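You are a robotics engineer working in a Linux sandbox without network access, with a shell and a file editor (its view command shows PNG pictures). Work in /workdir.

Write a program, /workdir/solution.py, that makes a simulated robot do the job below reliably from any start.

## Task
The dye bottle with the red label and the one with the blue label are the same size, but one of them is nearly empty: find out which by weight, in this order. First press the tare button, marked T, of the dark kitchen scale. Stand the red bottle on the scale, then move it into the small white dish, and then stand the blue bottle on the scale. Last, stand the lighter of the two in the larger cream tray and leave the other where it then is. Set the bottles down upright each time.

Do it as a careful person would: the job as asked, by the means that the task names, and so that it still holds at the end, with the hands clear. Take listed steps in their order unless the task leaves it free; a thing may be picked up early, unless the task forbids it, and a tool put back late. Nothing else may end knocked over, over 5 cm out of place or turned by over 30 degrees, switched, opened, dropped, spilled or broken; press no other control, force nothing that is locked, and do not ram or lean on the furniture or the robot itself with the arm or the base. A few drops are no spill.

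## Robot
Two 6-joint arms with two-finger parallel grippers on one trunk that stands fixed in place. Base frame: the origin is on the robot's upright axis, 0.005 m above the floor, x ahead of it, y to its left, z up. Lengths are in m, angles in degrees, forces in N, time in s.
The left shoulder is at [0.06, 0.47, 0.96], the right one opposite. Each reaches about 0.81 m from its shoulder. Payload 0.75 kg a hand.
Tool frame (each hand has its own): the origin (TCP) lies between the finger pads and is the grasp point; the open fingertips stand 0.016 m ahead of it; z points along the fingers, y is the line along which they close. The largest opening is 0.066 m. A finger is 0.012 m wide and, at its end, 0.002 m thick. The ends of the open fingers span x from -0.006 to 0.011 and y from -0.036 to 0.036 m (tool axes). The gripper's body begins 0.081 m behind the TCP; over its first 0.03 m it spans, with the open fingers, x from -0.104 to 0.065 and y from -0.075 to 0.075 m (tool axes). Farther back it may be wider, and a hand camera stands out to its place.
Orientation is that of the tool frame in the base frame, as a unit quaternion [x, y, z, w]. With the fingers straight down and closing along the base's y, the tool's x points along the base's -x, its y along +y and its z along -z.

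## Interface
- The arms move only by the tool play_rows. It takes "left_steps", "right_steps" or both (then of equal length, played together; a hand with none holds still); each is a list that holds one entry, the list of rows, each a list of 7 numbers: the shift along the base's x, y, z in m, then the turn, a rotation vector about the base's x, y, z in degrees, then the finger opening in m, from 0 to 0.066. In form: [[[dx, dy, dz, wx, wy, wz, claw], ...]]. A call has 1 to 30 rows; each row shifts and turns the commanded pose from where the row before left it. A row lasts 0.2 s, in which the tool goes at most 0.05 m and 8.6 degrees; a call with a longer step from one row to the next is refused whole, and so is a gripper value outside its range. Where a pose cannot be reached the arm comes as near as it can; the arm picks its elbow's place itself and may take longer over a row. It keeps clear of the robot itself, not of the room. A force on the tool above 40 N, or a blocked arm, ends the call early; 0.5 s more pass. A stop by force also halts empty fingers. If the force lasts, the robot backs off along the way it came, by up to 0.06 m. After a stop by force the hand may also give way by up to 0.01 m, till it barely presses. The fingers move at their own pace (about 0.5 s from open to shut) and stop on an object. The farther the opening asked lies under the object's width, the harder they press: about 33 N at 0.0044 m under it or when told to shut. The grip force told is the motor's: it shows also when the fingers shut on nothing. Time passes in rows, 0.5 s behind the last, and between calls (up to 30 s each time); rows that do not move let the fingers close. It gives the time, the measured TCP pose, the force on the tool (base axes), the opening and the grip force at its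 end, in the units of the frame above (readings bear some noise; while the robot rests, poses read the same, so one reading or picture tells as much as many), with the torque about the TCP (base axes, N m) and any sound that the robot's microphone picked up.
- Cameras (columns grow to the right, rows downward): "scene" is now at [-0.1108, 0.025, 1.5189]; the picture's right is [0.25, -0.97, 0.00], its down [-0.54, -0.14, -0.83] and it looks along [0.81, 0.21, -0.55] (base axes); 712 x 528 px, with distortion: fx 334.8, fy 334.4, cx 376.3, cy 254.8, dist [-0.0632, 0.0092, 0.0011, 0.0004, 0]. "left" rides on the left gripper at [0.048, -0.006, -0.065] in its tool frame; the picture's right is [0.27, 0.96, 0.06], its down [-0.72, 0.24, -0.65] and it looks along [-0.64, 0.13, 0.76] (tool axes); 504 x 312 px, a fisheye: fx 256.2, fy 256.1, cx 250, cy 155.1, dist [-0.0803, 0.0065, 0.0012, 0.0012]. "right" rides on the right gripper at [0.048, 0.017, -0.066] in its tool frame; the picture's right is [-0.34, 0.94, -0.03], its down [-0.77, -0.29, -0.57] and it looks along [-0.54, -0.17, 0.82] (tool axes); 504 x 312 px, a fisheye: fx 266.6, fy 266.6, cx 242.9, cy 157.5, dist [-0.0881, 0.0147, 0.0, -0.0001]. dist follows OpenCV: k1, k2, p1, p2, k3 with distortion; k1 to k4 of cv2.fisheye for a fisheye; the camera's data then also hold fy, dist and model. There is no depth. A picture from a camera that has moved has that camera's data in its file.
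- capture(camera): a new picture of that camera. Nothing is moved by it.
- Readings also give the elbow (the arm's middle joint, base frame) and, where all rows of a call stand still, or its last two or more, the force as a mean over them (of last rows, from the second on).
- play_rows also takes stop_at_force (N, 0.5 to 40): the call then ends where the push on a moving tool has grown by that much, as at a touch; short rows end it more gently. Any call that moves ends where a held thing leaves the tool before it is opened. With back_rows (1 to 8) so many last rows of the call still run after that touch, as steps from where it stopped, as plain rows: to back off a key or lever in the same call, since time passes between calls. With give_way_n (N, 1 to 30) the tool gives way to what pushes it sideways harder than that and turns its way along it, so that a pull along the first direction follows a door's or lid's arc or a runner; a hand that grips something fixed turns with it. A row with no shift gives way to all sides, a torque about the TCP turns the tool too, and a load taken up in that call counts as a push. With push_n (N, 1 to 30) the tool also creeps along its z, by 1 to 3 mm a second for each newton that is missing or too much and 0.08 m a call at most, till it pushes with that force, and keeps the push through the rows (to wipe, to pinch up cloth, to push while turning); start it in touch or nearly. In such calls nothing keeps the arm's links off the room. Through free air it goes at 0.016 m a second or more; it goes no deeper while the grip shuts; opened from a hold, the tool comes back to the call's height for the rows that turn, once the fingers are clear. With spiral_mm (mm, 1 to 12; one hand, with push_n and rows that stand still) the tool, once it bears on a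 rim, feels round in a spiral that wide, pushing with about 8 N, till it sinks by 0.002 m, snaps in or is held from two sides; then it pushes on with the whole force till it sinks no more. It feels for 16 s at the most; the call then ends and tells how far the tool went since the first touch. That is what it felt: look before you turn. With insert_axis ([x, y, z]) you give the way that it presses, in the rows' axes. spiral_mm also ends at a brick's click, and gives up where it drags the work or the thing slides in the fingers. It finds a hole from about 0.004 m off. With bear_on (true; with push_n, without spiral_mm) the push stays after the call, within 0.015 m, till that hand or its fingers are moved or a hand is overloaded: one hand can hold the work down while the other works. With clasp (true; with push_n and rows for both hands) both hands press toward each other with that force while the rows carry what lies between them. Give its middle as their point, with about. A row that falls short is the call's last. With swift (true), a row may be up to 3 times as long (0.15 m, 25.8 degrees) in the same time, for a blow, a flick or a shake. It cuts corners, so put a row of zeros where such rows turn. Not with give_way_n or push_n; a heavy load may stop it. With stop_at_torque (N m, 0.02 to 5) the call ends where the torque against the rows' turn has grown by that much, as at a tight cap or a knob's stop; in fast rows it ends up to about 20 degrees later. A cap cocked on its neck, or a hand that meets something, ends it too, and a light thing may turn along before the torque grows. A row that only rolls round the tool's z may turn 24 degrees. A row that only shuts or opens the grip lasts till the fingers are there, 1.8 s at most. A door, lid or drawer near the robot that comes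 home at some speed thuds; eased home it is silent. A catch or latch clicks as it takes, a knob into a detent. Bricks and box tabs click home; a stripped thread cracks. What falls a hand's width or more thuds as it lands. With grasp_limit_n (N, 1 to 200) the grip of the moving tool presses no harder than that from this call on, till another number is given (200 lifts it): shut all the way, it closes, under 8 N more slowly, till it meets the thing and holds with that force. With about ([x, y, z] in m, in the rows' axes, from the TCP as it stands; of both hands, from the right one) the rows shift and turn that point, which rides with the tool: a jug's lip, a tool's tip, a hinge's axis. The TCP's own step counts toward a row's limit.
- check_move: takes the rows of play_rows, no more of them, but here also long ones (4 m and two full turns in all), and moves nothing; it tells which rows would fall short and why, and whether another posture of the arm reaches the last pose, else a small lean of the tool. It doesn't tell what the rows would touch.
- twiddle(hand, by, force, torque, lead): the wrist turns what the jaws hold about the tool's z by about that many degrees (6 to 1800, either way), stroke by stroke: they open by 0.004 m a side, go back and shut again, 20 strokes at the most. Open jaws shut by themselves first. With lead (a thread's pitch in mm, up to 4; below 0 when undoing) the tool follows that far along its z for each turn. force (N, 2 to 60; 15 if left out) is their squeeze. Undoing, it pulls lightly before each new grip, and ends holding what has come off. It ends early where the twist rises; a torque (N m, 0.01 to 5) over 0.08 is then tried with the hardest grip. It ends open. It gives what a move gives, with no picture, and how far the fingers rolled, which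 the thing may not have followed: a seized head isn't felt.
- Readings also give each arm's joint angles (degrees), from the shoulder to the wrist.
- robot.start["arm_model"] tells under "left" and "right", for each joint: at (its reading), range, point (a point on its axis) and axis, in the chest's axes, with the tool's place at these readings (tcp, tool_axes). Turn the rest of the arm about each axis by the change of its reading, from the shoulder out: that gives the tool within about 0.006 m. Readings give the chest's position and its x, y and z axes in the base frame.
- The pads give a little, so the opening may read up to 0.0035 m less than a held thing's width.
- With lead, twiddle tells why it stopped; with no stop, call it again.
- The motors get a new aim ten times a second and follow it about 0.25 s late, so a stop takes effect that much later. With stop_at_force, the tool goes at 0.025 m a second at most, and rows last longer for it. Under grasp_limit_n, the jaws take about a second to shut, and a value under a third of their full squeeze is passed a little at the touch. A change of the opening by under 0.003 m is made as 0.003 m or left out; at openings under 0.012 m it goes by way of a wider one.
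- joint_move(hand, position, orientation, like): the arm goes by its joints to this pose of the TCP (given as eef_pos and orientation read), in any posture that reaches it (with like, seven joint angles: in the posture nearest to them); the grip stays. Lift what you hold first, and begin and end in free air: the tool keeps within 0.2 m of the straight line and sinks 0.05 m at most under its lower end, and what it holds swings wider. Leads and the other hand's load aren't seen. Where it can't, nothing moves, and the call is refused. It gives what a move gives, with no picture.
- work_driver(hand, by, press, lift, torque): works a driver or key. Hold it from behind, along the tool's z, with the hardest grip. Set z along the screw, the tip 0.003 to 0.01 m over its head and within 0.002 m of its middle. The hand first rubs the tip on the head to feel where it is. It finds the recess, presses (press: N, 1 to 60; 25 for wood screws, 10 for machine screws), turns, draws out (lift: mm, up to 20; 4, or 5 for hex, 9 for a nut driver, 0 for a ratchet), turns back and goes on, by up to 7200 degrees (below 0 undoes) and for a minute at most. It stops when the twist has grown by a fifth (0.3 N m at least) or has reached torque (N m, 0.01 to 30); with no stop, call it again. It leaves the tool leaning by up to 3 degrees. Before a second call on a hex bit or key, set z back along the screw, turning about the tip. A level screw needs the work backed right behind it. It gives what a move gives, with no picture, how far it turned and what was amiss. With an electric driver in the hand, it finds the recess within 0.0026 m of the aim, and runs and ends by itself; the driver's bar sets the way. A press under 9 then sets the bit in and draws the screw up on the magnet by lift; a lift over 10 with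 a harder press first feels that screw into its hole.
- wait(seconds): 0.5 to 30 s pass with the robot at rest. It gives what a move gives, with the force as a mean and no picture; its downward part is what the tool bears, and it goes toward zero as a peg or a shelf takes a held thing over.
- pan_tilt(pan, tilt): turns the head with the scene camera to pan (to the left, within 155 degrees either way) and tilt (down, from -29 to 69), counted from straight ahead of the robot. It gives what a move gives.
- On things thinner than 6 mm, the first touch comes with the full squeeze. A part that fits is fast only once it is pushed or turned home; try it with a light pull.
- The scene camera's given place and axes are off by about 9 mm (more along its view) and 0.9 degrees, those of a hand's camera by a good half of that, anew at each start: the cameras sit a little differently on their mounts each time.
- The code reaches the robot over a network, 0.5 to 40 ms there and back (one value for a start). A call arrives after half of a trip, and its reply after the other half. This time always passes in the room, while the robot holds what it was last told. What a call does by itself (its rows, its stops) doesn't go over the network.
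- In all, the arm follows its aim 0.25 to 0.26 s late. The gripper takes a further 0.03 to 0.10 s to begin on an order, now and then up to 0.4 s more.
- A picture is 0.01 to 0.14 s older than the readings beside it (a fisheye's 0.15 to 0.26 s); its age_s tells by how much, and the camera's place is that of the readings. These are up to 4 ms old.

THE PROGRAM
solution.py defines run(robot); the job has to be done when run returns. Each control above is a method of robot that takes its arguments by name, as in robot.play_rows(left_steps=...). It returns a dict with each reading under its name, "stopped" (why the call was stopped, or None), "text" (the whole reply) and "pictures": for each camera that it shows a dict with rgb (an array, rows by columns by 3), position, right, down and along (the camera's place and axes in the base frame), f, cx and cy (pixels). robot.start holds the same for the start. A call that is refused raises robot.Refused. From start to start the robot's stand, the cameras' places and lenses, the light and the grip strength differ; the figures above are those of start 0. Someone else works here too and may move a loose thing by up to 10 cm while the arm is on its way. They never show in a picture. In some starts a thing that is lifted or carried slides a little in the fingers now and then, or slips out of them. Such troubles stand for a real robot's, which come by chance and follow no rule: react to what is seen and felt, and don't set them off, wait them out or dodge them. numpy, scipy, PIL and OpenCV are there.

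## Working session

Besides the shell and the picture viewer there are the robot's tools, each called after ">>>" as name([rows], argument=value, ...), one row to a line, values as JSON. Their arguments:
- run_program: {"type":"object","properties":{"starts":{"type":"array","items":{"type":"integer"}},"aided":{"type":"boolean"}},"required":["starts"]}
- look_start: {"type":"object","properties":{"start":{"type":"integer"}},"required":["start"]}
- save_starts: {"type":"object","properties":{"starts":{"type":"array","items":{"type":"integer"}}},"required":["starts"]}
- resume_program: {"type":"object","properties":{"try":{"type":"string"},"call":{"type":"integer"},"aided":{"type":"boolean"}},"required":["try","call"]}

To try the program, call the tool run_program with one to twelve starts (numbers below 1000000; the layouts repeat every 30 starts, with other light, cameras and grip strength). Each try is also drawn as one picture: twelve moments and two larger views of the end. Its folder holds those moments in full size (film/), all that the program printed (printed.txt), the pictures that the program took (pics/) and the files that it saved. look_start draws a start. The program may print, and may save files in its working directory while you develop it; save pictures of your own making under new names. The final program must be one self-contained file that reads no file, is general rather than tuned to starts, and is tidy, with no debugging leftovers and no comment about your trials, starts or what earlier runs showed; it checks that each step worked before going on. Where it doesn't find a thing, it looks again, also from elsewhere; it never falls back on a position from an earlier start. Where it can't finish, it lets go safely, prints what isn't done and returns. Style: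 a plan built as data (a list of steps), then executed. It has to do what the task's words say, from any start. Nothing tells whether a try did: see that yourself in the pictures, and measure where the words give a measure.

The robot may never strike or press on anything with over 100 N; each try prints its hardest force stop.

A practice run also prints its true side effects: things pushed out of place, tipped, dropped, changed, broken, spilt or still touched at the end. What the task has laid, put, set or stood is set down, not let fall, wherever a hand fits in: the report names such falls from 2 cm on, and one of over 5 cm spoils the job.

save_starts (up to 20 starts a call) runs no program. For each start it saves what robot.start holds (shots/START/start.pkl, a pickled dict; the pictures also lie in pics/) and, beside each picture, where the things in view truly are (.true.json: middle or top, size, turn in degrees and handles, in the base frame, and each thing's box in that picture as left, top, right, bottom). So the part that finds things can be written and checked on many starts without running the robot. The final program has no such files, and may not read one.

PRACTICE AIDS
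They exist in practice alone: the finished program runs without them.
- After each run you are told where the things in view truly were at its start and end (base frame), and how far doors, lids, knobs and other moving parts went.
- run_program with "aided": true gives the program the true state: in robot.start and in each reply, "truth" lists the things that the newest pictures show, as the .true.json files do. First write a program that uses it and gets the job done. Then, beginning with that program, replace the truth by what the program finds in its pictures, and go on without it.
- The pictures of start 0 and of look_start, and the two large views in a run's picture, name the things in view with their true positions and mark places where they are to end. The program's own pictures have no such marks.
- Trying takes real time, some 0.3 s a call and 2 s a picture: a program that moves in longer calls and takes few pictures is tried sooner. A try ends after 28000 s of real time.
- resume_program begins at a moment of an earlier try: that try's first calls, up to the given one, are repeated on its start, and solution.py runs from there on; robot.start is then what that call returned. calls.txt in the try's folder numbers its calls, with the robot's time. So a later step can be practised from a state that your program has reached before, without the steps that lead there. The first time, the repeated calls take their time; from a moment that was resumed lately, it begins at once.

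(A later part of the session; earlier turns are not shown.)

```bash
cd /workdir; ls; ls runs | tail -8; ls runs/022_start101 runs/022_start101/pics; cat runs/022_start101/printed.txt | cut -c1-200 | head -30; wc -l src/*
```

```text
dev
pics
runs
shots
solution.py
src
start0
020_start92
020_start94
020_start97
021_start67
022_start101
022_start103
022_start106
022_start111
runs/022_start101:
calls.txt
film
film.png
log.pkl
out.txt
pics
printed.txt
solution.py

runs/022_start101/pics:
000_left.json
000_left.png
000_right.json
000_right.png
000_scene.json
000_scene.png
007_scene.json
007_scene.png
013_right.json
013_right.png
016_right.json
016_right.png
018_right.json
018_right.png
021_right.json
021_right.png
023_right.json
023_right.png
026_right.json
026_right.png
031_right.json
031_right.png
037_right.json
037_right.png
043_scene.json
043_scene.png
049_right.json
049_right.png
052_right.json
052_right.png
054_right.json
054_right.png
056_right.json
056_right.png
059_right.json
059_right.png
061_right.json
061_right.png
065_right.json
065_right.png
071_right.json
071_right.png
076_scene.json
076_scene.png
081_right.json
081_right.png
083_right.json
083_right.png
085_right.json
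085_right.png
088_right.json
088_right.png
090_right.json
090_right.png
092_right.json
092_right.png
096_right.json
096_right.png
101_right.json
101_right.png
106_scene.json
106_scene.png
111_right.json
111_right.png
113_right.json
113_right.png
115_right.json
115_right.png
117_right.json
117_right.png
119_right.json
119_right.png
122_right.json
122_right.png
125_right.json
125_right.png
130_right.json
130_right.png
135_scene.json
135_scene.png
139_right.json
139_right.png
142_right.json
142_right.png
144_right.json
144_right.png
146_right.json
146_right.png
148_right.json
148_right.png
150_right.json
150_right.png
154_right.json
154_right.png
159_right.json
159_right.png
163_scene.json
163_scene.png
Trouble with 'press the tare button': the right camera doesn't see its fingers.
Trouble with 'press the tare button': the right camera doesn't see its fingers.
Trouble with 'press the tare button': the right camera doesn't see its fingers.
Trouble with 'press the tare button': the right camera doesn't see its fingers.
Trouble with 'press the tare button': the right camera doesn't see its fingers.
Not done: press the tare button; stand the red bottle on the scale and read its weight; move the red bottle into the dish; stand the blue bottle on the scale and read its weight; stand the lighter bot
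   74 src/a_head.py
  141 src/b_arm.py
  428 src/c_vision.py
  298 src/d_world.py
   56 src/e_display.py
  283 src/f_plan.py
  446 src/g_job.py
 1726 total
```

```bash
cd /workdir; cat src/a_head.py src/c_vision.py src/d_world.py
```

```text
"""Weigh the red and the blue dye bottle on the kitchen scale and put the lighter one in the tray.

Shape models of the things are fitted to the edges in the pictures. One filter holds the things'
places, the table's height and the errors of cameras and wrists, so each picture refines them all.
The job itself is the list PLAN at the end of this file.
"""
import contextlib
import itertools
from collections import namedtuple

import cv2
import numpy as np
from numpy.linalg import norm
from scipy.optimize import nnls
from scipy.spatial.transform import Rotation

UP = np.array([0.0, 0.0, 1.0])
LEVEL = np.array([1.0, 1.0, 0.0])
DEGREE = np.pi / 180
OPEN, FINGERTIP = 0.066, 0.016

# A bottle, along its axis from the middle of its cap.
CAP_RADIUS, CAP_HALF = 0.0184, 0.0074
BODY_RADIUS, SHOULDER, LABEL_TOP, LABEL_FOOT, FOOT = 0.028, -0.036, -0.0465, -0.1047, -0.121
LABEL_MIDDLE = (LABEL_TOP + LABEL_FOOT) / 2
BOTTLES = ("red", "blue", "yellow")

# Flat things, from the middle of their footprint: half sizes, corner radii and the height that a bottle stands on.
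FLAT_HEIGHT, WALL = 0.018, 0.003
HALF_SIZE = {"scale": (0.085, 0.11), "tray": (0.05, 0.065), "dish": (0.05, 0.04)}
CORNER = {"scale": 0.022, "tray": 0.012, "dish": 0.012}
FLOOR = {"scale": 0.018, "tray": 0.0035, "dish": 0.0035}
FLATS = tuple(HALF_SIZE)

# Parts of the scale; x runs along the display's text.
PAN = np.array([0.0, 0.018, FLAT_HEIGHT])
BUTTON = np.array([0.055, -0.086, 0.021])
DISPLAY = np.array([0.0, -0.086, 0.0183])
DISPLAY_HALF = (0.0304, 0.0125)


class Failed(Exception):
    """A step could not be done."""


def unit(v):
    return v / np.maximum(norm(v, axis=-1, keepdims=True), 1e-12)


def turn(rotvec):
    return cv2.Rodrigues(np.asarray(rotvec, float))[0]


def turn_vector(rot):
    return Rotation.from_matrix(rot).as_rotvec()


def heading(v):
    return np.arctan2(v[1], v[0])


def tilt_to(axis):
    """The rotation vector that leans the upright onto this axis."""
    return unit(np.cross(UP, axis)) * np.arccos(np.clip(axis[2], -1, 1))


def ring(radius, height, count=36):
    angle = np.arange(count) * 2 * np.pi / count
    return np.stack([radius * np.cos(angle), radius * np.sin(angle), np.full(count, height)], 1)


def carry(frame, points):
    """Points of a frame (origin, axes) in base coordinates."""
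    return points @ frame[1].T + frame[0]


# ------------------------------------------------------------------------------------ shape models
# An edge sample is a row of 9: its point, its tangent and the way to its darker or paler side.

def samples(points, tangent, outward):
    return np.column_stack(np.broadcast_arrays(points, tangent, outward))


def stroke(start, end, outward, count):
    start, end = np.array(start, float), np.array(end, float)
    along = (np.arange(count)[:, None] + 0.5) / count
    return samples(start + along * (end - start), unit(end - start), outward)


def sides(half, corner):
    """The straight sides of a rounded rectangle: their two ends and their outward normal."""
    for k, way in itertools.product((0, 1), (1, -1)):
        out, span = np.eye(3)[k] * way, np.eye(3)[1 - k] * (half[1 - k] - corner)
        yield out * half[k] + [-span, span], out


def flat_edges(name, eye):
    """For an eye in the thing's axes: the scale's outline and display, or the rim of tray or dish."""
    edges = []
    for ends, out in sides(HALF_SIZE[name], CORNER[name]):
        if name == "scale":
            height = 0.0125 if (eye - ends[0]) @ out > 0 else 0.017
            edges.append(stroke(*ends - out * 0.0005 + UP * height, -out, 12))
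        else:
            edges.append(stroke(*ends - out * WALL / 2 + UP * FLAT_HEIGHT, out, 14))
    if name == "scale":
        edges += [stroke(*ends + DISPLAY, out, 8) for ends, out in sides(DISPLAY_HALF, 0.003)]
    return np.concatenate(edges)


def finger_edges(width):
    """The outline of the two fingertips as their own camera sees it, in tool axes."""
    edges = []
    for side in (1, -1):
        def at(x, y, z):
            return [x, side * (width / 2 + y), z]
        edges += [stroke(at(-0.004, 0.0022, 0.016), at(0.004, 0.0022, 0.016), [0, 0, -1], 4),
                  stroke(at(-0.0062, 0.0022, 0.013), at(-0.0106, 0.0022, -0.014), [1, 0, 0], 8),
                  stroke(at(0.0064, 0.0018, 0.014), at(0.0105, 0.0085, -0.004), [0, -side, 0], 8)]
    return np.concatenate(edges)


def finger_corners(width, side):
    corners = [(x * half, side * (width / 2 + y), z) for x in (1, -1) for half, y, z in
               ((0.006, 0.002, 0.016), (0.021, 0.002, -0.06), (0.018, 0.034, -0.04), (0.02, 0.05, -0.06))]
    return np.array(corners)


CAP_HULL = np.concatenate([ring(CAP_RADIUS, CAP_HALF), ring(CAP_RADIUS, -CAP_HALF)])
NECK_HULL = np.concatenate([ring(0.016, -CAP_HALF), ring(BODY_RADIUS, SHOULDER), ring(BODY_RADIUS, LABEL_TOP)])
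LABEL_HULL = np.concatenate([ring(BODY_RADIUS, LABEL_TOP), ring(BODY_RADIUS, LABEL_FOOT)])
BASE_HULL = np.concatenate([ring(BODY_RADIUS, LABEL_FOOT), ring(BODY_RADIUS, FOOT)])


def bottle_parts(eye):
    """A bottle's convex parts, each with whether it is coloured, the farthest from the eye first."""
    parts = [(BASE_HULL, False), (LABEL_HULL, True), (NECK_HULL, False), (CAP_HULL, True)]
    return sorted(parts, key=lambda part: -abs(np.clip(eye[2], part[0][-1, 2], part[0][0, 2]) - eye[2]))


def bottle_edges(eye):
    """The borders of a bottle's cap and label for an eye in the bottle's axes, hidden ones included."""
    edges = []
    for radius, top, foot in ((CAP_RADIUS, CAP_HALF, -CAP_HALF), (BODY_RADIUS, LABEL_TOP, LABEL_FOOT)):
        radial = ring(1, 0, 48)
        facing = np.sum(unit(eye - radial * radius - UP * top) * radial, 1)
        for height, way in ((top, 1), (foot, -1)):
            points, tangent = radial * radius + UP * height, np.cross(UP, radial)
            beyond = np.sign((eye[2] - height) * way)
            if height == CAP_HALF:
                shown, outward = facing * beyond < 0, radial
            else:
                shown, outward = facing > (0 if radius == CAP_RADIUS else 0.12), -beyond * radial
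            edges.append(samples(points, tangent, outward)[shown])
        if norm(eye[:2]) > 2 * radius:
            for side in (1, -1):
                out = turn(UP * (heading(eye) + side * np.arccos(radius / norm(eye[:2]))))[:, 0]
                edges.append(stroke(out * radius + UP * (top - 0.003), out * radius + UP * (foot + 0.003),
                                    out, 3 if radius == CAP_RADIUS else 10))
    return np.concatenate(edges)


# ---------------------------------------------------------------------------------------- pictures

def sample(image, pixels):
    flat = np.ascontiguousarray(pixels, np.float32).reshape(len(pixels), -1, 2)
    return cv2.remap(image, flat, None, cv2.INTER_LINEAR).reshape(pixels.shape[:-1])


class View:
    """One picture with its lens. A hand's camera is carried by the tool, the scene camera by itself."""

    def __init__(self, camera, picture, arm=None):
        self.camera, self.arm = camera, arm
        self.focal = np.array([picture["f"], picture.get("fy", picture["f"])])
        self.centre = np.array([picture["cx"], picture["cy"]])
        self.dist = np.r_[picture.get("dist", ()), np.zeros(5)]
        self.fisheye = picture.get("model") == "fisheye"
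        self.pos = np.array(picture["position"], float)
        self.rot = Rotation.from_matrix(np.transpose([picture[k] for k in ("right", "down", "along")])).as_matrix()
        self.carrier = (arm.pos, arm.rot) if arm else (self.pos, self.rot)
        self.mount = (self.pos - self.carrier[0]) @ self.carrier[1], self.carrier[1].T @ self.rot
        self.tool = self.carrier

        red, green, blue = cv2.split(cv2.GaussianBlur(np.asarray(picture["rgb"], np.float32), (0, 0), 0.6))
        self.grey = (red + 2 * green + blue) / 4
        self.tint = {"red": red - green - self.grey / 5, "blue": blue - red - self.grey / 5, "yellow": red - blue}
        warmth, bright = np.log((red + green + 20) / (2 * blue + 20)), np.percentile(self.grey, 82)
        warmth -= np.percentile(warmth[self.grey >= bright], 40)
        self.pale = (abs(warmth) < 0.3) & (abs(red - green) < 0.3 * self.grey) & (self.grey > 0.3 * bright)
        self.coloured = {
            "red": (red > 1.45 * green + 12) & (red > 1.2 * blue + 8) & (green < blue + 0.16 * red),
            "blue": (blue > 1.25 * red + 12) & (blue > 1.1 * green + 4),
            "yellow": (green > 1.45 * blue + 12) & (red > 0.9 * green) & (green > 0.55 * red),
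            "tray": (warmth > 0.1) & (warmth < 0.6) & (self.grey > 0.4 * bright),
            "dish": (abs(warmth) < 0.1) & (self.grey > 0.4 * bright),
            "table": (abs(warmth) < 0.1) & (self.grey > 0.8 * bright)}
        rows, columns = np.indices(self.grey.shape)
        reach = 0.475 * self.grey.shape[1] if self.fisheye else np.inf
        self.lit = (np.hypot(columns - self.centre[0], rows - self.centre[1]) < reach).astype(np.uint8)
        self.lit[:3], self.lit[-3:], self.lit[:, :3], self.lit[:, -3:] = 0, 0, 0, 0
        self.clear = self.lit

    def correct(self, mount_error, carrier_error):
        self.tool = self.carrier[0] + carrier_error[:3], self.carrier[1] @ turn(carrier_error[3:])
        self.pos = carry(self.tool, self.mount[0] + self.mount[1] @ mount_error[:3])
        self.rot = self.tool[1] @ self.mount[1] @ turn(mount_error[3:])

    def project(self, points):
        x, y, z = np.moveaxis((points - self.pos) @ self.rot, -1, 0)
        d = self.dist
        if self.fisheye:
            r = np.hypot(x, y) + 1e-12
            t = np.minimum(np.arctan2(r, z), 1.8)
            gain = t * (1 + t**2 * (d[0] + t**2 * (d[1] + t**2 * (d[2] + t**2 * d[3])))) / r
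            u, v = x * gain, y * gain
        else:
            z = np.maximum(z, 0.45 * np.hypot(x, y) + 1e-9)
            x, y = x / z, y / z
            r2 = x * x + y * y
            gain = 1 + r2 * (d[0] + r2 * (d[1] + r2 * d[4]))
            u = x * gain + 2 * d[2] * x * y + d[3] * (r2 + 2 * x * x)
            v = y * gain + 2 * d[3] * x * y + d[2] * (r2 + 2 * y * y)
        return np.stack([u, v], -1) * self.focal + self.centre

    def rays(self, pixels):
        seen = ((pixels - self.centre) / self.focal).reshape(-1, 1, 2)
        plain = (cv2.fisheye.undistortPoints(seen, np.eye(3), self.dist[:4]) if self.fisheye
                 else cv2.undistortPoints(seen, np.eye(3), self.dist[:5]))
        return plain.reshape(pixels.shape) @ self.rot[:, :2].T + self.rot[:, 2]

    def point_at(self, pixel, height):
        """Where the ray through a pixel meets the level plane at this height; None if it doesn't."""
        ray = self.rays(pixel)
        if ray[2] > -0.05 or height > self.pos[2]:
            return None
        return self.pos + ray * (height - self.pos[2]) / ray[2]

    def blobs(self, colour):
        """The middles of the largest patches of a colour."""
        _, _, stats, middles = cv2.connectedComponentsWithStats(self.clear & self.coloured[colour])
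        areas = stats[1:, cv2.CC_STAT_AREA]
        return [middles[k + 1] for k in np.argsort(-areas)[:20] if areas[k] > 40]

    def paint(self, image, points, value, border=0):
        hull = cv2.convexHull(np.round(self.project(points)).astype(np.int32))
        cv2.fillConvexPoly(image, hull, value)
        if border:
            cv2.polylines(image, [hull], True, value, 2 * border)

    def draw_bottle(self, frame):
        """An image with 1 where the bottle is white and 2 where it is coloured."""
        image = np.zeros_like(self.lit)
        for hull, coloured in bottle_parts((self.pos - frame[0]) @ frame[1]):
            self.paint(image, carry(frame, hull), 2 if coloured else 1)
        return image

    def normals(self, frame, edges):
        """Each sample's pixel and its outward normal in the picture."""
        at, ahead, beside = (self.project(carry(frame, edges[:, :3] + 1e-3 * shift))
                             for shift in (0, edges[:, 3:6], edges[:, 6:9]))
        normal = unit(ahead - at)[:, ::-1] * [1, -1]
        return at, normal * np.where(np.sum((beside - at) * normal, 1) < 0, -1, 1)[:, None]

    def trace(self, image, frame, edges, window, contrast):
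        """Look across each sample for the real edge. Gives its pixel, its normal and whether it is there."""
        at, normal = self.normals(frame, edges)
        steps = np.arange(-window, window + 0.1, 0.5)
        tangent = (normal[:, ::-1] * [1, -1])[:, None]

        def profile(shift):
            pixels = at[:, None] + normal[:, None] * (steps + shift)[:, None]
            return sum(sample(image, pixels + k * tangent) for k in (-1, 0, 1)) / 3

        answer = profile(-1.2) - profile(1.2)
        best = np.argmax(answer * np.exp(-0.5 * (steps / window)**2), 1)
        index = np.clip(best, 1, len(steps) - 2)
        before, peak, after = (answer[np.arange(len(at)), index + k] for k in (-1, 0, 1))
        curve = np.minimum(before - 2 * peak + after, -1e-6)
        shift = steps[index] + 0.5 * np.clip(0.5 * (before - after) / curve, -1, 1)
        return at + normal * shift[:, None], normal, (best == index) & (peak > contrast)


def search_flat(view, name, table, middle, radius, expected=None):
    """The poses of a flat thing that best suit the edges of the picture as laid out on the table."""
    cell = 0.002 if radius < 0.4 else 0.0035
    count = int((radius + norm(HALF_SIZE[name])) / cell)
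    axis = np.arange(-count, count + 1) * cell
    grid = np.stack(np.broadcast_arrays(axis[None, :], axis[:, None], 0.0), -1)
    pixels = view.project(grid + [middle[0], middle[1], table + FLAT_HEIGHT])
    plan = np.dstack([np.log(cv2.GaussianBlur(sample(view.grey, pixels), (0, 0), 0.6) + 20),
                      cv2.erode(sample(view.clear, pixels), np.ones((3, 3), np.uint8)),
                      sample(view.clear * view.coloured.get(name, False), pixels)])
    span = int(radius / cell) - 1
    inside = np.s_[count - span:count + span + 1, count - span:count + span + 1]
    distance = norm(grid[inside], axis=-1)
    folds, slop, inset = (1, 4, 0.8) if name == "scale" else (2, 0, 0)
    peaks = []
    for yaw in (expected or 0) + np.arange(-180 // folds, 180 // folds, 3) * DEGREE:
        grey, known, colour = cv2.split(cv2.warpAffine(
            plan, cv2.getRotationMatrix2D((count, count), yaw / DEGREE, 1), plan.shape[:2]))
        edges = flat_edges(name, (view.pos - [middle[0], middle[1], table]) @ turn(UP * yaw))
        answers = {}
        score = np.zeros(distance.shape, np.float32)
        for edge in edges:
            dx, dy = int(edge[6]), int(edge[7])
            if (dx, dy) not in answers:
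                before, behind = (np.roll(grey, (way * dy, way * dx), (0, 1)) for way in (-2, 2))
                step = 4 * (grey - before) if name == "scale" else 7 * (2 * grey - before - behind)
                step = np.where(known > 0.5, np.clip(step, -0.3, 1), 0.3)
                answers[dx, dy] = (step + cv2.dilate(step, np.ones((1 + slop * abs(dy), 1 + slop * abs(dx))))) / 2
< truncated lines 312-509 >
...ray([0.03, 0.03, 0.015, 0.2, 0.2, 0])
    HELD = np.array([0.006, 0.006, 0.006, 0.08, 0.08, 0])
    FLAT = np.array([0.03, 0.03, 0, 0, 0, 0.2])
    HEAD = np.array([0.007, 0.007, 0.012, 0.012, 0.012, 0.012])
    POSTURE = np.array([0.003, 0.003, 0.003, 0.022, 0.022, 0.022])

    def __init__(self, arms):
        self.arms = arms
        self.calibrated = {}
        self.trodden = []
        self.forget()

    def forget(self):
        """Begin anew, with nothing but the pictures of the fingertips."""
        errors = [(arm.name, part) for arm in self.arms for part in ("mount", "wrist", "posture")]
        self.belief = Belief(["table", ("scene", "mount"), *errors, *FLATS, *BOTTLES])
        self.belief.reset("table", np.r_[UP * self.arms[0].foot[2], 0, 0, 0], [0, 0, 0.03, 0, 0, 0])
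        self.belief.reset(("scene", "mount"), 0, self.HEAD)
        for arm in self.arms:
            self.belief.reset((arm.name, "mount"), 0, [0.004, 0.006, 0.009, 0.007, 0.007, 0.007])
            self.belief.reset((arm.name, "wrist"), 0, [0.003, 0.003, 0.003, 0.02, 0.02, 0.05])
        self.found = set()
        self.held = {}
        self.postures = {}
        for camera in list(self.calibrated):
            self.see_fingers(self.calibrated.pop(camera))

    def bottles(self):
        return self.found.intersection(BOTTLES)

    def middle(self):
        return np.mean([self.place(name) for name in self.found], 0)

    def frame(self, name):
        return self.belief.frame(name)

    def place(self, name):
        return self.frame(name)[0]

    def axis(self, name):
        return self.frame(name)[1][:, 2]

    def point_on(self, name, height):
        return carry(self.frame(name), UP * height)

    def upright(self, name):
        return self.axis(name)[2] > np.cos(10 * DEGREE)

    def bears_on_scale(self, name):
        return self.under(self.point_on(name, LABEL_MIDDLE)) == "scale"

    def stands_in(self, name, target):
        """Whether a bottle is upright and wholly on this flat thing."""
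        origin, axes = self.frame(target)
        offset = abs((self.point_on(name, FOOT) - origin) @ axes)[:2]
        return self.upright(name) and bool(np.all(offset < np.subtract(HALF_SIZE[target], BODY_RADIUS)))

    def joints(self, arm, pos, rot):
        """The posture, as read, at which the tool truly has this pose."""
        error = self.belief.tool_error(arm.name)
        return arm.joints(pos - error[:3], rot @ turn(-error[3:]))

    def grip(self, name, tool):
        """A bottle's cap and axis in the axes of a tool."""
        return (self.place(name) - tool[0]) @ tool[1], self.axis(name) @ tool[1]

    def ride(self, name, arm):
        """Put a held bottle where the hand has taken it."""
        (cap, axis), tool = self.held[name], self.tool(arm)
        self.belief.reset(name, np.r_[carry(tool, cap) - UP * self.belief.table, tilt_to(tool[1] @ axis)], self.HELD)

    def tool(self, arm, q=None):
        """Where the tool truly is, now or at a posture."""
        error = self.belief.tool_error(arm.name)
        pos, rot = (arm.pos, arm.rot) if q is None else arm.pose(q)
        return pos + error[:3], rot @ turn(error[3:])

    @contextlib.contextmanager
    def supposing(self, name, spot):
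        """Think of a bottle as standing on this spot."""
        belief, self.belief = self.belief, self.belief.copy()
        self.belief[name][:] = np.r_[spot - UP * (FOOT + belief.table), 0, 0, 0]
        yield
        self.belief = belief

    def under(self, point):
        """The flat thing below a point, or None for the bare table."""
        for name in FLATS:
            origin, axes = self.frame(name)
            if name in self.found and np.all(abs((point - origin) @ axes)[:2] < HALF_SIZE[name]):
                return name
        return None

    def observe(self, view, wanted):
        """Take a picture in. Gives the things that it shows; the wanted ones are sought far and wide."""
        if view.arm:
            change = norm(view.arm.q - self.postures.get(view.camera, np.inf))
            self.postures[view.camera] = view.arm.q
            self.belief.fade((view.camera, "posture"), 0.92 * np.exp(-change), self.POSTURE)
            self.see_fingers(view)
        else:
            self.belief.loosen(("scene", "mount"), self.HEAD / 30)
        seen = set()
        first = self.held if "scale" in self.found else ["scale"]
        for name in dict.fromkeys([*first, *BOTTLES, *FLATS]):
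            self.belief.correct(view)
            self.mask(view, name)
            see = self.see_bottle if name in BOTTLES else self.see_scale if name == "scale" else self.see_bowl
            if (name in wanted or name in self.found) and see(view, name, name in wanted):
                seen.add(name)
                self.found.add(name)
            if name == "scale" and name not in self.found:
                break
        self.belief.correct(view)
        return seen

    def mask(self, view, name):
        """Mark the part of the picture in which neither the robot nor another thing hides this one."""
        view.clear = view.lit.copy()
        for arm in self.arms:
            if arm is view.arm:
                for side in (1, -1):
                    view.paint(view.clear, carry(view.tool, finger_corners(arm.width, side)), 0, border=5)
                continue
            for middle, radius in zip(*arm.balls(arm.q)):
                sight = unit(middle - view.pos)
                if sight @ view.rot[:, 2] > 0.4:
                    view.paint(view.clear, carry((middle, turn(tilt_to(sight))), ring(radius, 0, 12)), 0, border=1)
        for other in self.bottles() - {name}:
            if name in FLATS or norm(self.place(other) - view.pos) < norm(self.place(name) - view.pos):
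                size = 9 if view.arm else 3
                view.clear[cv2.dilate(view.draw_bottle(self.frame(other)), np.ones((size, size), np.uint8)) > 0] = 0
        for other in self.found.intersection(FLATS[:FLATS.index(name)] if name in FLATS else ()):
            view.paint(view.clear, carry(self.frame(other), flat_edges(other, UP)[:, :3]), 0, border=2)

    def outline(self, view, name, belief):
        """A thing's frame, its edge samples that should show, the image they show in and how strongly."""
        belief.correct(view)
        if name == "fingers":
            return view.tool, finger_edges(view.arm.width), view.grey, 20
        frame = belief.frame(name)
        eye = (view.pos - frame[0]) @ frame[1]
        edges = flat_edges(name, eye) if name in FLATS else bottle_edges(eye)
        at, normal = view.normals(frame, edges)
        shown = sample(view.clear, at) > 0
        if name in FLATS:
            return frame, edges[shown], view.grey, 10
        drawn = (view.draw_bottle(frame) == 2).astype(np.uint8)
        shown &= (sample(drawn, at - 2 * normal) > 0) & (sample(drawn, at + 2.5 * normal) == 0)
        return frame, edges[shown], view.tint[name], 8

    def snap(self, view, name, prior, windows):
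        """Draw a thing's model onto the edges near it. Gives belief, cost, edge data and the counts
        of the samples that fit and that should show."""
        belief = prior
        for window in windows:
            frame, edges, image, contrast = self.outline(view, name, belief)
            if len(edges) < 10:
                return prior, np.inf, None, 0, 1
            pixels, normals, there = view.trace(image, frame, edges, window, contrast)
            data = edges[there, :3], pixels[there], normals[there]
            belief, cost, miss = prior.fitted(view, name, *data, max(window / 4, 0.8))
        return belief, cost, data, np.sum(abs(miss) < 1.2), len(edges)

    def see_fingers(self, view):
        """Learn from the open fingertips how a hand's camera truly sits; it takes a bright ground behind them."""
        if view.camera not in self.calibrated and view.arm.width > OPEN - 0.003:
            belief, cost, _, fitting, shown = self.snap(view, "fingers", self.belief, (32, 18, 10, 5, 3))
            if fitting >= 0.78 * shown and cost < 25:
                self.belief = belief
                self.calibrated[view.camera] = view

    def adopt(self, view, name, fresh, cost, data, spread, stays, sure):
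        """Take a fit over. A thing keeps its old place as evidence unless it is sure to have moved."""
        belief = fresh if sure and cost < 50 else None
        if stays and name in self.found:
            old = self.belief.copy()
            old.loosen(name, spread * 0.012)
            old, old_cost, _ = old.fitted(view, name, *data, 0.8)
            self.note = self.note[:4] + (round(old_cost),)  #DEV
            if old_cost < min(cost + 20, 60):
                belief = old
        if belief is fresh: debug("    new place", view.camera, self.note)  #DEV
        self.belief = belief or self.belief
        self.belief.correct(view)
        return belief is not None

    def accept(self, view, name, pose, spread, share, wanted):
        """Fit a thing to the edges from a rough pose, and take it if this share of them fits."""
        fresh = self.belief.copy()
        fresh.reset(name, pose, spread)
        fresh, cost, data, fitting, shown = self.snap(view, name, fresh, (8, 4, 4) if view.arm else (3, 2, 3))
        self.note = name, int(fitting), shown, round(min(cost, 999)), None  #DEV
        self.belief.correct(view)
        stays = spread is not self.STANDING or abs(pose[2] - self.belief[name][2]) < 0.0025
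        sure = wanted and fitting >= max(0.65 * shown, 36)
        fits = fitting >= np.clip(share * shown, 22, 42)
        return fits and self.adopt(view, name, fresh, cost, data, spread, stays, sure)

    def guess_flat(self, view, name, wanted):
        """Lists of rough poses of a flat thing: at its old place first, then farther afield."""
        table, old = self.belief.table, self.belief[name].copy()
        if name in self.found:
            if len(self.outline(view, name, self.belief)[1]) >= 22:
                yield [old]
                yield search_flat(view, name, table, old, 0.03, old[5])
            if wanted:
                yield search_flat(view, name, table, old, 0.16, old[5])
        elif name == "scale":
            yield search_flat(view, name, table, [self.arms[0].shoulder[0] + 0.4, 0], 0.75)
        else:
            yield search_flat(view, name, table, self.middle(), 0.3)

    def expects(self, name, pose):
        return name in self.found and norm((pose - self.belief[name]) * [1, 1, 0, 0, 0, 0.1]) < 0.025

    def see_scale(self, view, name, wanted):
        """Take the first guess that fits; away from its old place the scale has to show better."""
        for number, pose in enumerate(itertools.chain.from_iterable(self.guess_flat(view, name, wanted))):
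            expected = self.expects(name, pose)
            if (flat_looks_right(view, name, self.belief.frame_of(pose), expected)
                    and self.accept(view, name, pose, self.FLAT, 0.55 if expected and number else 0.7, wanted)):
                return True
        return False

    def see_bowl(self, view, name, wanted):
        """Fit tray or dish by its shading. As that doesn't measure its size, the filter gets a shrunken rim."""
        def refined(guess):
            match = shading_match(view, name, frame_of(guess)[0])
            if match(frame_of(guess)) < 0.15:
                return 0, guess
            return climb(lambda pose: match(frame_of(pose)), guess, [0.004, 0.004, 0, 0, 0, 0.06])

        frame_of = self.belief.frame_of
        for guesses in self.guess_flat(view, name, wanted):
            fits = [refined(pose) for pose in guesses
                    if flat_looks_right(view, name, frame_of(pose), self.expects(name, pose))]
            score, pose = max(fits, key=lambda fit: fit[0] + 0.06 * self.expects(name, fit[1]), default=(0, None))
            self.note = name, round(float(score), 2), 0, 0, None  #DEV
            if score < (0.66 if len(guesses) == 1 else 0.5):
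                continue
            fresh = self.belief.copy()
            fresh.reset(name, pose, self.FLAT)
            frame, edges, _, _ = self.outline(view, name, fresh)
            self.note = name, round(float(score), 2), len(edges), 0, None  #DEV
            if len(edges) >= 28:
                edges[:, :2] *= 0.3
                data = edges[:, :3], *view.normals(frame, edges)
                fresh, cost, _ = fresh.fitted(view, name, *data, 0.8)
                sure = wanted and score > (0.5 if name == "tray" else 0.58) + 0.02 * max(40 - len(edges), 0)
                if self.adopt(view, name, fresh, cost, data, self.FLAT, True, sure):
                    return True
        return False

    def see_bottle(self, view, name, wanted):
        """Try the bottle as standing first. Else it is free: a guess is then its label's middle and its axis."""
        def standing(pose):
            return np.r_[pose[:2], FLOOR.get(self.under(pose[:3]), 0) - FOOT, 0, 0, 0]

        def free(guess):
            return np.r_[guess[:3] - unit(guess[3:]) * LABEL_MIDDLE - UP * self.belief.table, tilt_to(unit(guess[3:]))]

        def match(pose):
            return bottle_match(view, name, self.belief.frame_of(pose))

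        def match_free(guess):
            return match(free(guess)) if name in self.held or 0.02 < guess[2] - self.belief.table < 0.08 else 0

        def spots(height):
            points = [view.point_at(pixel, self.belief.table + height) for pixel in view.blobs(name)]
            return [point for point in points if point is not None and norm(point - self.place("scale")) < 0.6]

        score, pose, spread, guesses = 0, None, self.STANDING, []
        if name in self.held:
            guesses = [np.r_[self.point_on(name, LABEL_MIDDLE), self.axis(name)]]
        elif starts := spots(0.05) + spots(0.13) + [self.belief[name]] * (name in self.found):
            score, pose = climb(match, max(map(standing, starts), key=match), [0.008, 0.008, 0.002, 0, 0, 0])
            pose = standing(pose)
            if wanted and score < 0.75:
                guesses = [np.r_[spot, axis] for spot in spots(0.034) for axis in ring(1, 0, 18)]
                guesses = sorted(guesses, key=match_free)[-14:]
                guesses.append(np.r_[pose[:3] + UP * (self.belief.table + LABEL_MIDDLE), UP])
            if name in self.found and not self.upright(name):
                guesses.append(np.r_[self.point_on(name, LABEL_MIDDLE), self.axis(name)])
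        needed = score + 0.1
        for guess in guesses:
            if match_free(guess) > 0.15:
                value, guess = climb(match_free, guess, [0.005, 0.005, 0.004, 0.08, 0.08, 0.06])
                if value > max(needed, score):
                    score, pose, spread = value, free(guess), self.LOOSE
        self.score = score  #DEV
        return score > 0.55 and self.accept(view, name, pose, spread, 0.55, wanted)
```

```bash
cd /workdir; sed -n 236,430p src/c_vision.py; sed -n 1,12p src/d_world.py
```

```text
                step = np.where(known > 0.5, np.clip(step, -0.3, 1), 0.3)
                answers[dx, dy] = (step + cv2.dilate(step, np.ones((1 + slop * abs(dy), 1 + slop * abs(dx))))) / 2
            x, y = np.round(edge[:2] / cell - inset * edge[6:8]).astype(int) + count
            score += answers[dx, dy][y - span:y + span + 1, x - span:x + span + 1]
        colour = cv2.blur(colour, tuple(int(2 * half / cell) for half in HALF_SIZE[name]))[inside]
        score = score / len(edges) + 0.3 * colour - (distance > radius)
        if expected is not None:
            turned = np.sin((yaw - expected) * folds / 2) * 2 / folds
            score += 0.06 * np.exp(-0.5 * ((distance / 0.015)**2 + (turned / 0.15)**2))
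        peak = np.unravel_index(np.argmax(score), score.shape)
        peaks.append((score[peak], np.r_[(turn(UP * yaw) @ grid[inside][peak])[:2] + middle[:2], 0, 0, 0, yaw]))
    poses = []
    for _, pose in sorted(peaks, key=lambda peak: -peak[0]):
        if all(norm((pose - other)[:2]) > 0.015 or np.cos((pose - other)[5] * folds) < 0 for other in poses):
            poses.append(pose)
    return poses[:4]


def flat_looks_right(view, name, frame, expected):
    """Whether the thing's face has its colours. Where it is not expected, much of the face has to show."""
    def patch(image, middle, half):
        grid = itertools.product(np.linspace(-0.85, 0.85, 9), repeat=2)
        pixels = view.project(carry(frame, middle + [(x * half[0], y * half[1], 0) for x, y in grid]))
        return sample(image.astype(np.float32), pixels)[sample(view.clear, pixels) > 0]

    if name == "scale":
        display, pan = patch(view.grey, DISPLAY, DISPLAY_HALF), patch(view.grey, PAN, (0.08, 0.09))
        return expected or min(len(display), len(pan)) > 25 and np.percentile(display, 70) > 1.2 * np.median(pan)
    cream, white = (patch(view.coloured[colour], UP * FLAT_HEIGHT, HALF_SIZE[name]) for colour in ("tray", "dish"))
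    if (cream.sum() > len(cream) / 2) != (name == "tray"):
        return False
    return expected or len(cream) > 25 and np.mean(cream + white) > 0.3


def shading_match(view, name, middle):
    """A measure, from 0 to 1, of how well the faces and shadows of tray or dish explain the picture, whatever
    the light. It is given as a function of the thing's frame, which has to be near this middle."""
    outline = np.clip(view.project(middle + ring(norm(HALF_SIZE[name]) + 0.025, 0.008)), 0, view.grey.shape[::-1])
    pixel_size = norm(middle - view.pos) / view.focal[0]
    stride = max(1, 0.0016 / pixel_size)
    pixels = np.dstack(np.meshgrid(*map(np.arange, outline.min(0) // 1, outline.max(0) + 4 * stride, [stride] * 2)))
    rays = view.rays(pixels)
    slopes = rays / np.maximum(-rays[..., 2:], 0.05)
    grey = cv2.GaussianBlur(sample(view.grey + view.tint["yellow"] * (name == "tray") * 0.8, pixels), (0, 0), 0.8)
    clear = cv2.erode(sample(view.clear, pixels), np.ones((3, 3), np.uint8)) > 0
    weight = (cv2.GaussianBlur(np.sum(np.square(np.gradient(grey)), 0) * clear, (0, 0), 5) + 0.5)**-0.5

    def within(distance):
        return np.clip(0.5 - distance / (1.3 * stride * pixel_size), 0, 1)

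    def match(frame):
        eye, ways = (view.pos - frame[0]) @ frame[1], slopes @ frame[1]

        def crossing(height):
            """How far outside the walls each ray is at this height, and how much they face along x there."""
            x, y = (abs(eye[k] + ways[..., k] * (eye[2] - height)) - HALF_SIZE[name][k] + CORNER[name] for k in (0, 1))
            inside, x, y = np.minimum(np.maximum(x, y), 0), np.maximum(x, 0), np.maximum(y, 0)
            return np.hypot(x, y) + inside - CORNER[name], x / (x + y + 1e-6)

        (top, top_x), (base, base_x), (foot, _) = map(crossing, (0.0175, 0.0055, 0.0025))
        body, opening = within(top), within(top + WALL)
        floor, outer = opening * within(base + WALL), (1 - body) * within(np.minimum(foot, crossing(0.009)[0]))
        inner, table = opening - floor, 1 - body - outer
        along_x = inner * base_x + outer * top_x
        shades = [table, floor, inner, outer, along_x, inner + outer - along_x,
                  inner * np.clip(top / (top - base - 1e-6), 0, 1) + outer * np.clip(top / (top - foot + 1e-6), 0, 1),
                  table * np.exp(-abs(foot) / 0.01), floor * np.exp(-abs(base) / 0.01)]
        layers = np.dstack([cv2.GaussianBlur(np.float32(shade), (0, 0), 1.1) for shade in shades] + [-grey])
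        used = (clear & (np.minimum(foot, top) < 0.012) & (np.maximum(base, top) > -0.015))[1:, 1:]
        steps = np.concatenate([(layers[1:, 1:] - other)[used] * weight[1:, 1:, None][used]
                                for other in (layers[:-1, 1:], layers[1:, :-1])])
        if len(steps) < 500:
            return 0.0
        model, seen = np.float64(steps[:, :-1]), steps[:, -1]
        root = np.linalg.cholesky(model.T @ model + 0.001 * np.eye(len(shades)))
        depths = nnls(root.T, np.linalg.solve(root, model.T @ seen))[0]
        return seen @ model @ depths / (seen @ seen + 1)

    return match


def bottle_match(view, name, frame):
    """How well a bottle at this pose covers its colour in the picture, from 0 to 1."""
    drawn = view.draw_bottle(frame)
    x, y, w, h = cv2.boundingRect(drawn)
    if not w:
        return 0.0
    pad = 2 + min(w, h) // 6
    box = np.s_[max(y - pad, 0):y + h + pad, max(x - pad, 0):x + w + pad]
    drawn, clear = drawn[box], view.clear[box] > 0
    near = cv2.dilate(drawn, np.ones((2 * pad + 1,) * 2, np.uint8)) > 0
    model, seen = (drawn == 2) & clear, view.coloured[name][box] & near & clear
    white = (drawn == 1) & clear
    whiteness = (np.sum(white & view.pale[box]) + 1) / (np.sum(white) + 1)
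    return np.sum(model & seen) / max(np.sum(model | seen), 0.4 * np.sum(drawn == 2), 150) * min(whiteness + 0.3, 1)


def climb(score, guess, steps):
    """Improve a guess by ever smaller steps along those of its entries that have one."""
    best, size = score(guess), 1
    for _ in range(14):
        before = best
        for k, way in itertools.product(np.flatnonzero(steps), (1, -1)):
            trial = guess + np.eye(6)[k] * steps[k] * size * way
            value = score(trial)
            if value > best:
                best, guess = value, trial
        size /= 1 if best > before + 0.005 else 2
        if size < 0.2:
            break
    return best, guess


# ------------------------------------------------------------------------------------- the filter

class Belief:
    """Mean and covariance of named blocks of six numbers: a shift and a rotation vector."""

    def __init__(self, names, mean=None, cov=None):
        self.index = {name: slice(6 * k, 6 * k + 6) for k, name in enumerate(names)}
        self.mean = np.zeros(6 * len(names)) if mean is None else mean
        self.cov = np.zeros((6 * len(names),) * 2) if cov is None else cov

    def __getitem__(self, name):
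        return self.mean[self.index[name]]

    def copy(self):
        return Belief(self.index, self.mean.copy(), self.cov.copy())

    def reset(self, name, mean, spread):
        self.fade(name, 0, spread)
        self[name][:] = mean

    def fade(self, name, keep, spread):
        """Keep only a share of what is known of a block; the rest is chance of this spread."""
        block = self.index[name]
        for part in self.mean[block], self.cov[block, :], self.cov[:, block]:
            part *= keep
        self.loosen(name, np.multiply(spread, np.sqrt(1 - keep**2)))

    def loosen(self, name, spread):
        self.cov[self.index[name], self.index[name]] += np.diag(np.square(spread))

    @property
    def table(self):
        return self["table"][2]

    def frame_of(self, pose):
        return pose[:3] + UP * self.table, turn(pose[3:])

    def frame(self, name):
        return self.frame_of(self[name])

    def tool_error(self, hand):
        return self[hand, "wrist"] + self[hand, "posture"]

    def correct(self, view):
        view.correct(self[view.camera, "mount"], self.tool_error(view.camera) if view.arm else np.zeros(6))

    def fitted(self, view, name, points, pixels, normals, tolerance):
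        """The belief after seeing these points of a thing on these edges, its cost and the misses."""
        blocks = [(view.camera, "mount")]
        if name != "fingers":
            blocks += [name, "table"] + [(view.camera, part) for part in ("wrist", "posture") if view.arm]
        active = np.r_[tuple(self.index[block] for block in blocks)]
        active = active[np.diag(self.cov)[active] > 0]
        prior = self.cov[np.ix_(active, active)]
        stiffness = np.linalg.inv(prior)
        after = self.copy()

        def misses(change):
            after.mean[active] = self.mean[active] + change
            after.correct(view)
            frame = view.tool if name == "fingers" else after.frame(name)
            return np.sum((view.project(carry(frame, points)) - pixels) * normals, 1)

        noise = 1.8 if view.arm else 1.2
        if name in BOTTLES:  # their model is good to a millimetre, which is several pixels close up
            noise = np.hypot(noise, 0.001 * view.focal[0] / norm(self.frame(name)[0] - view.pos))
        change = np.zeros(len(active))
        for soft in (30, 4, 1.5, 1):
            miss = misses(change)
            slope = np.transpose([misses(change + nudge) - miss for nudge in np.eye(len(active)) * 1e-6]) * 1e6
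            weighted = slope.T / (1 + (miss / (tolerance * soft))**2) / noise**2
            posterior = np.linalg.inv(stiffness + weighted @ slope)
            change = posterior @ weighted @ (slope @ change - miss)
        miss = misses(change)
        gain = self.cov[:, active] @ stiffness
        after.mean = self.mean + gain @ change
        after.cov = self.cov - gain @ (prior - posterior) @ gain.T
        after.cov = (after.cov + after.cov.T) / 2
        cost = change @ stiffness @ change + np.sum(np.log1p((miss / tolerance)**2)) * (tolerance / noise)**2
        return after, cost, miss


class World:
    """What is known of the things and of the robot's own errors."""

    STANDING = np.array([0.03, 0.03, 0.0007, 0.005, 0.005, 0])
    LOOSE = np.array([0.03, 0.03, 0.015, 0.2, 0.2, 0])
    HELD = np.array([0.006, 0.006, 0.006, 0.08, 0.08, 0])
    FLAT = np.array([0.03, 0.03, 0, 0, 0, 0.2])
    HEAD = np.array([0.007, 0.007, 0.012, 0.012, 0.012, 0.012])
    POSTURE = np.array([0.003, 0.003, 0.003, 0.022, 0.022, 0.022])
```

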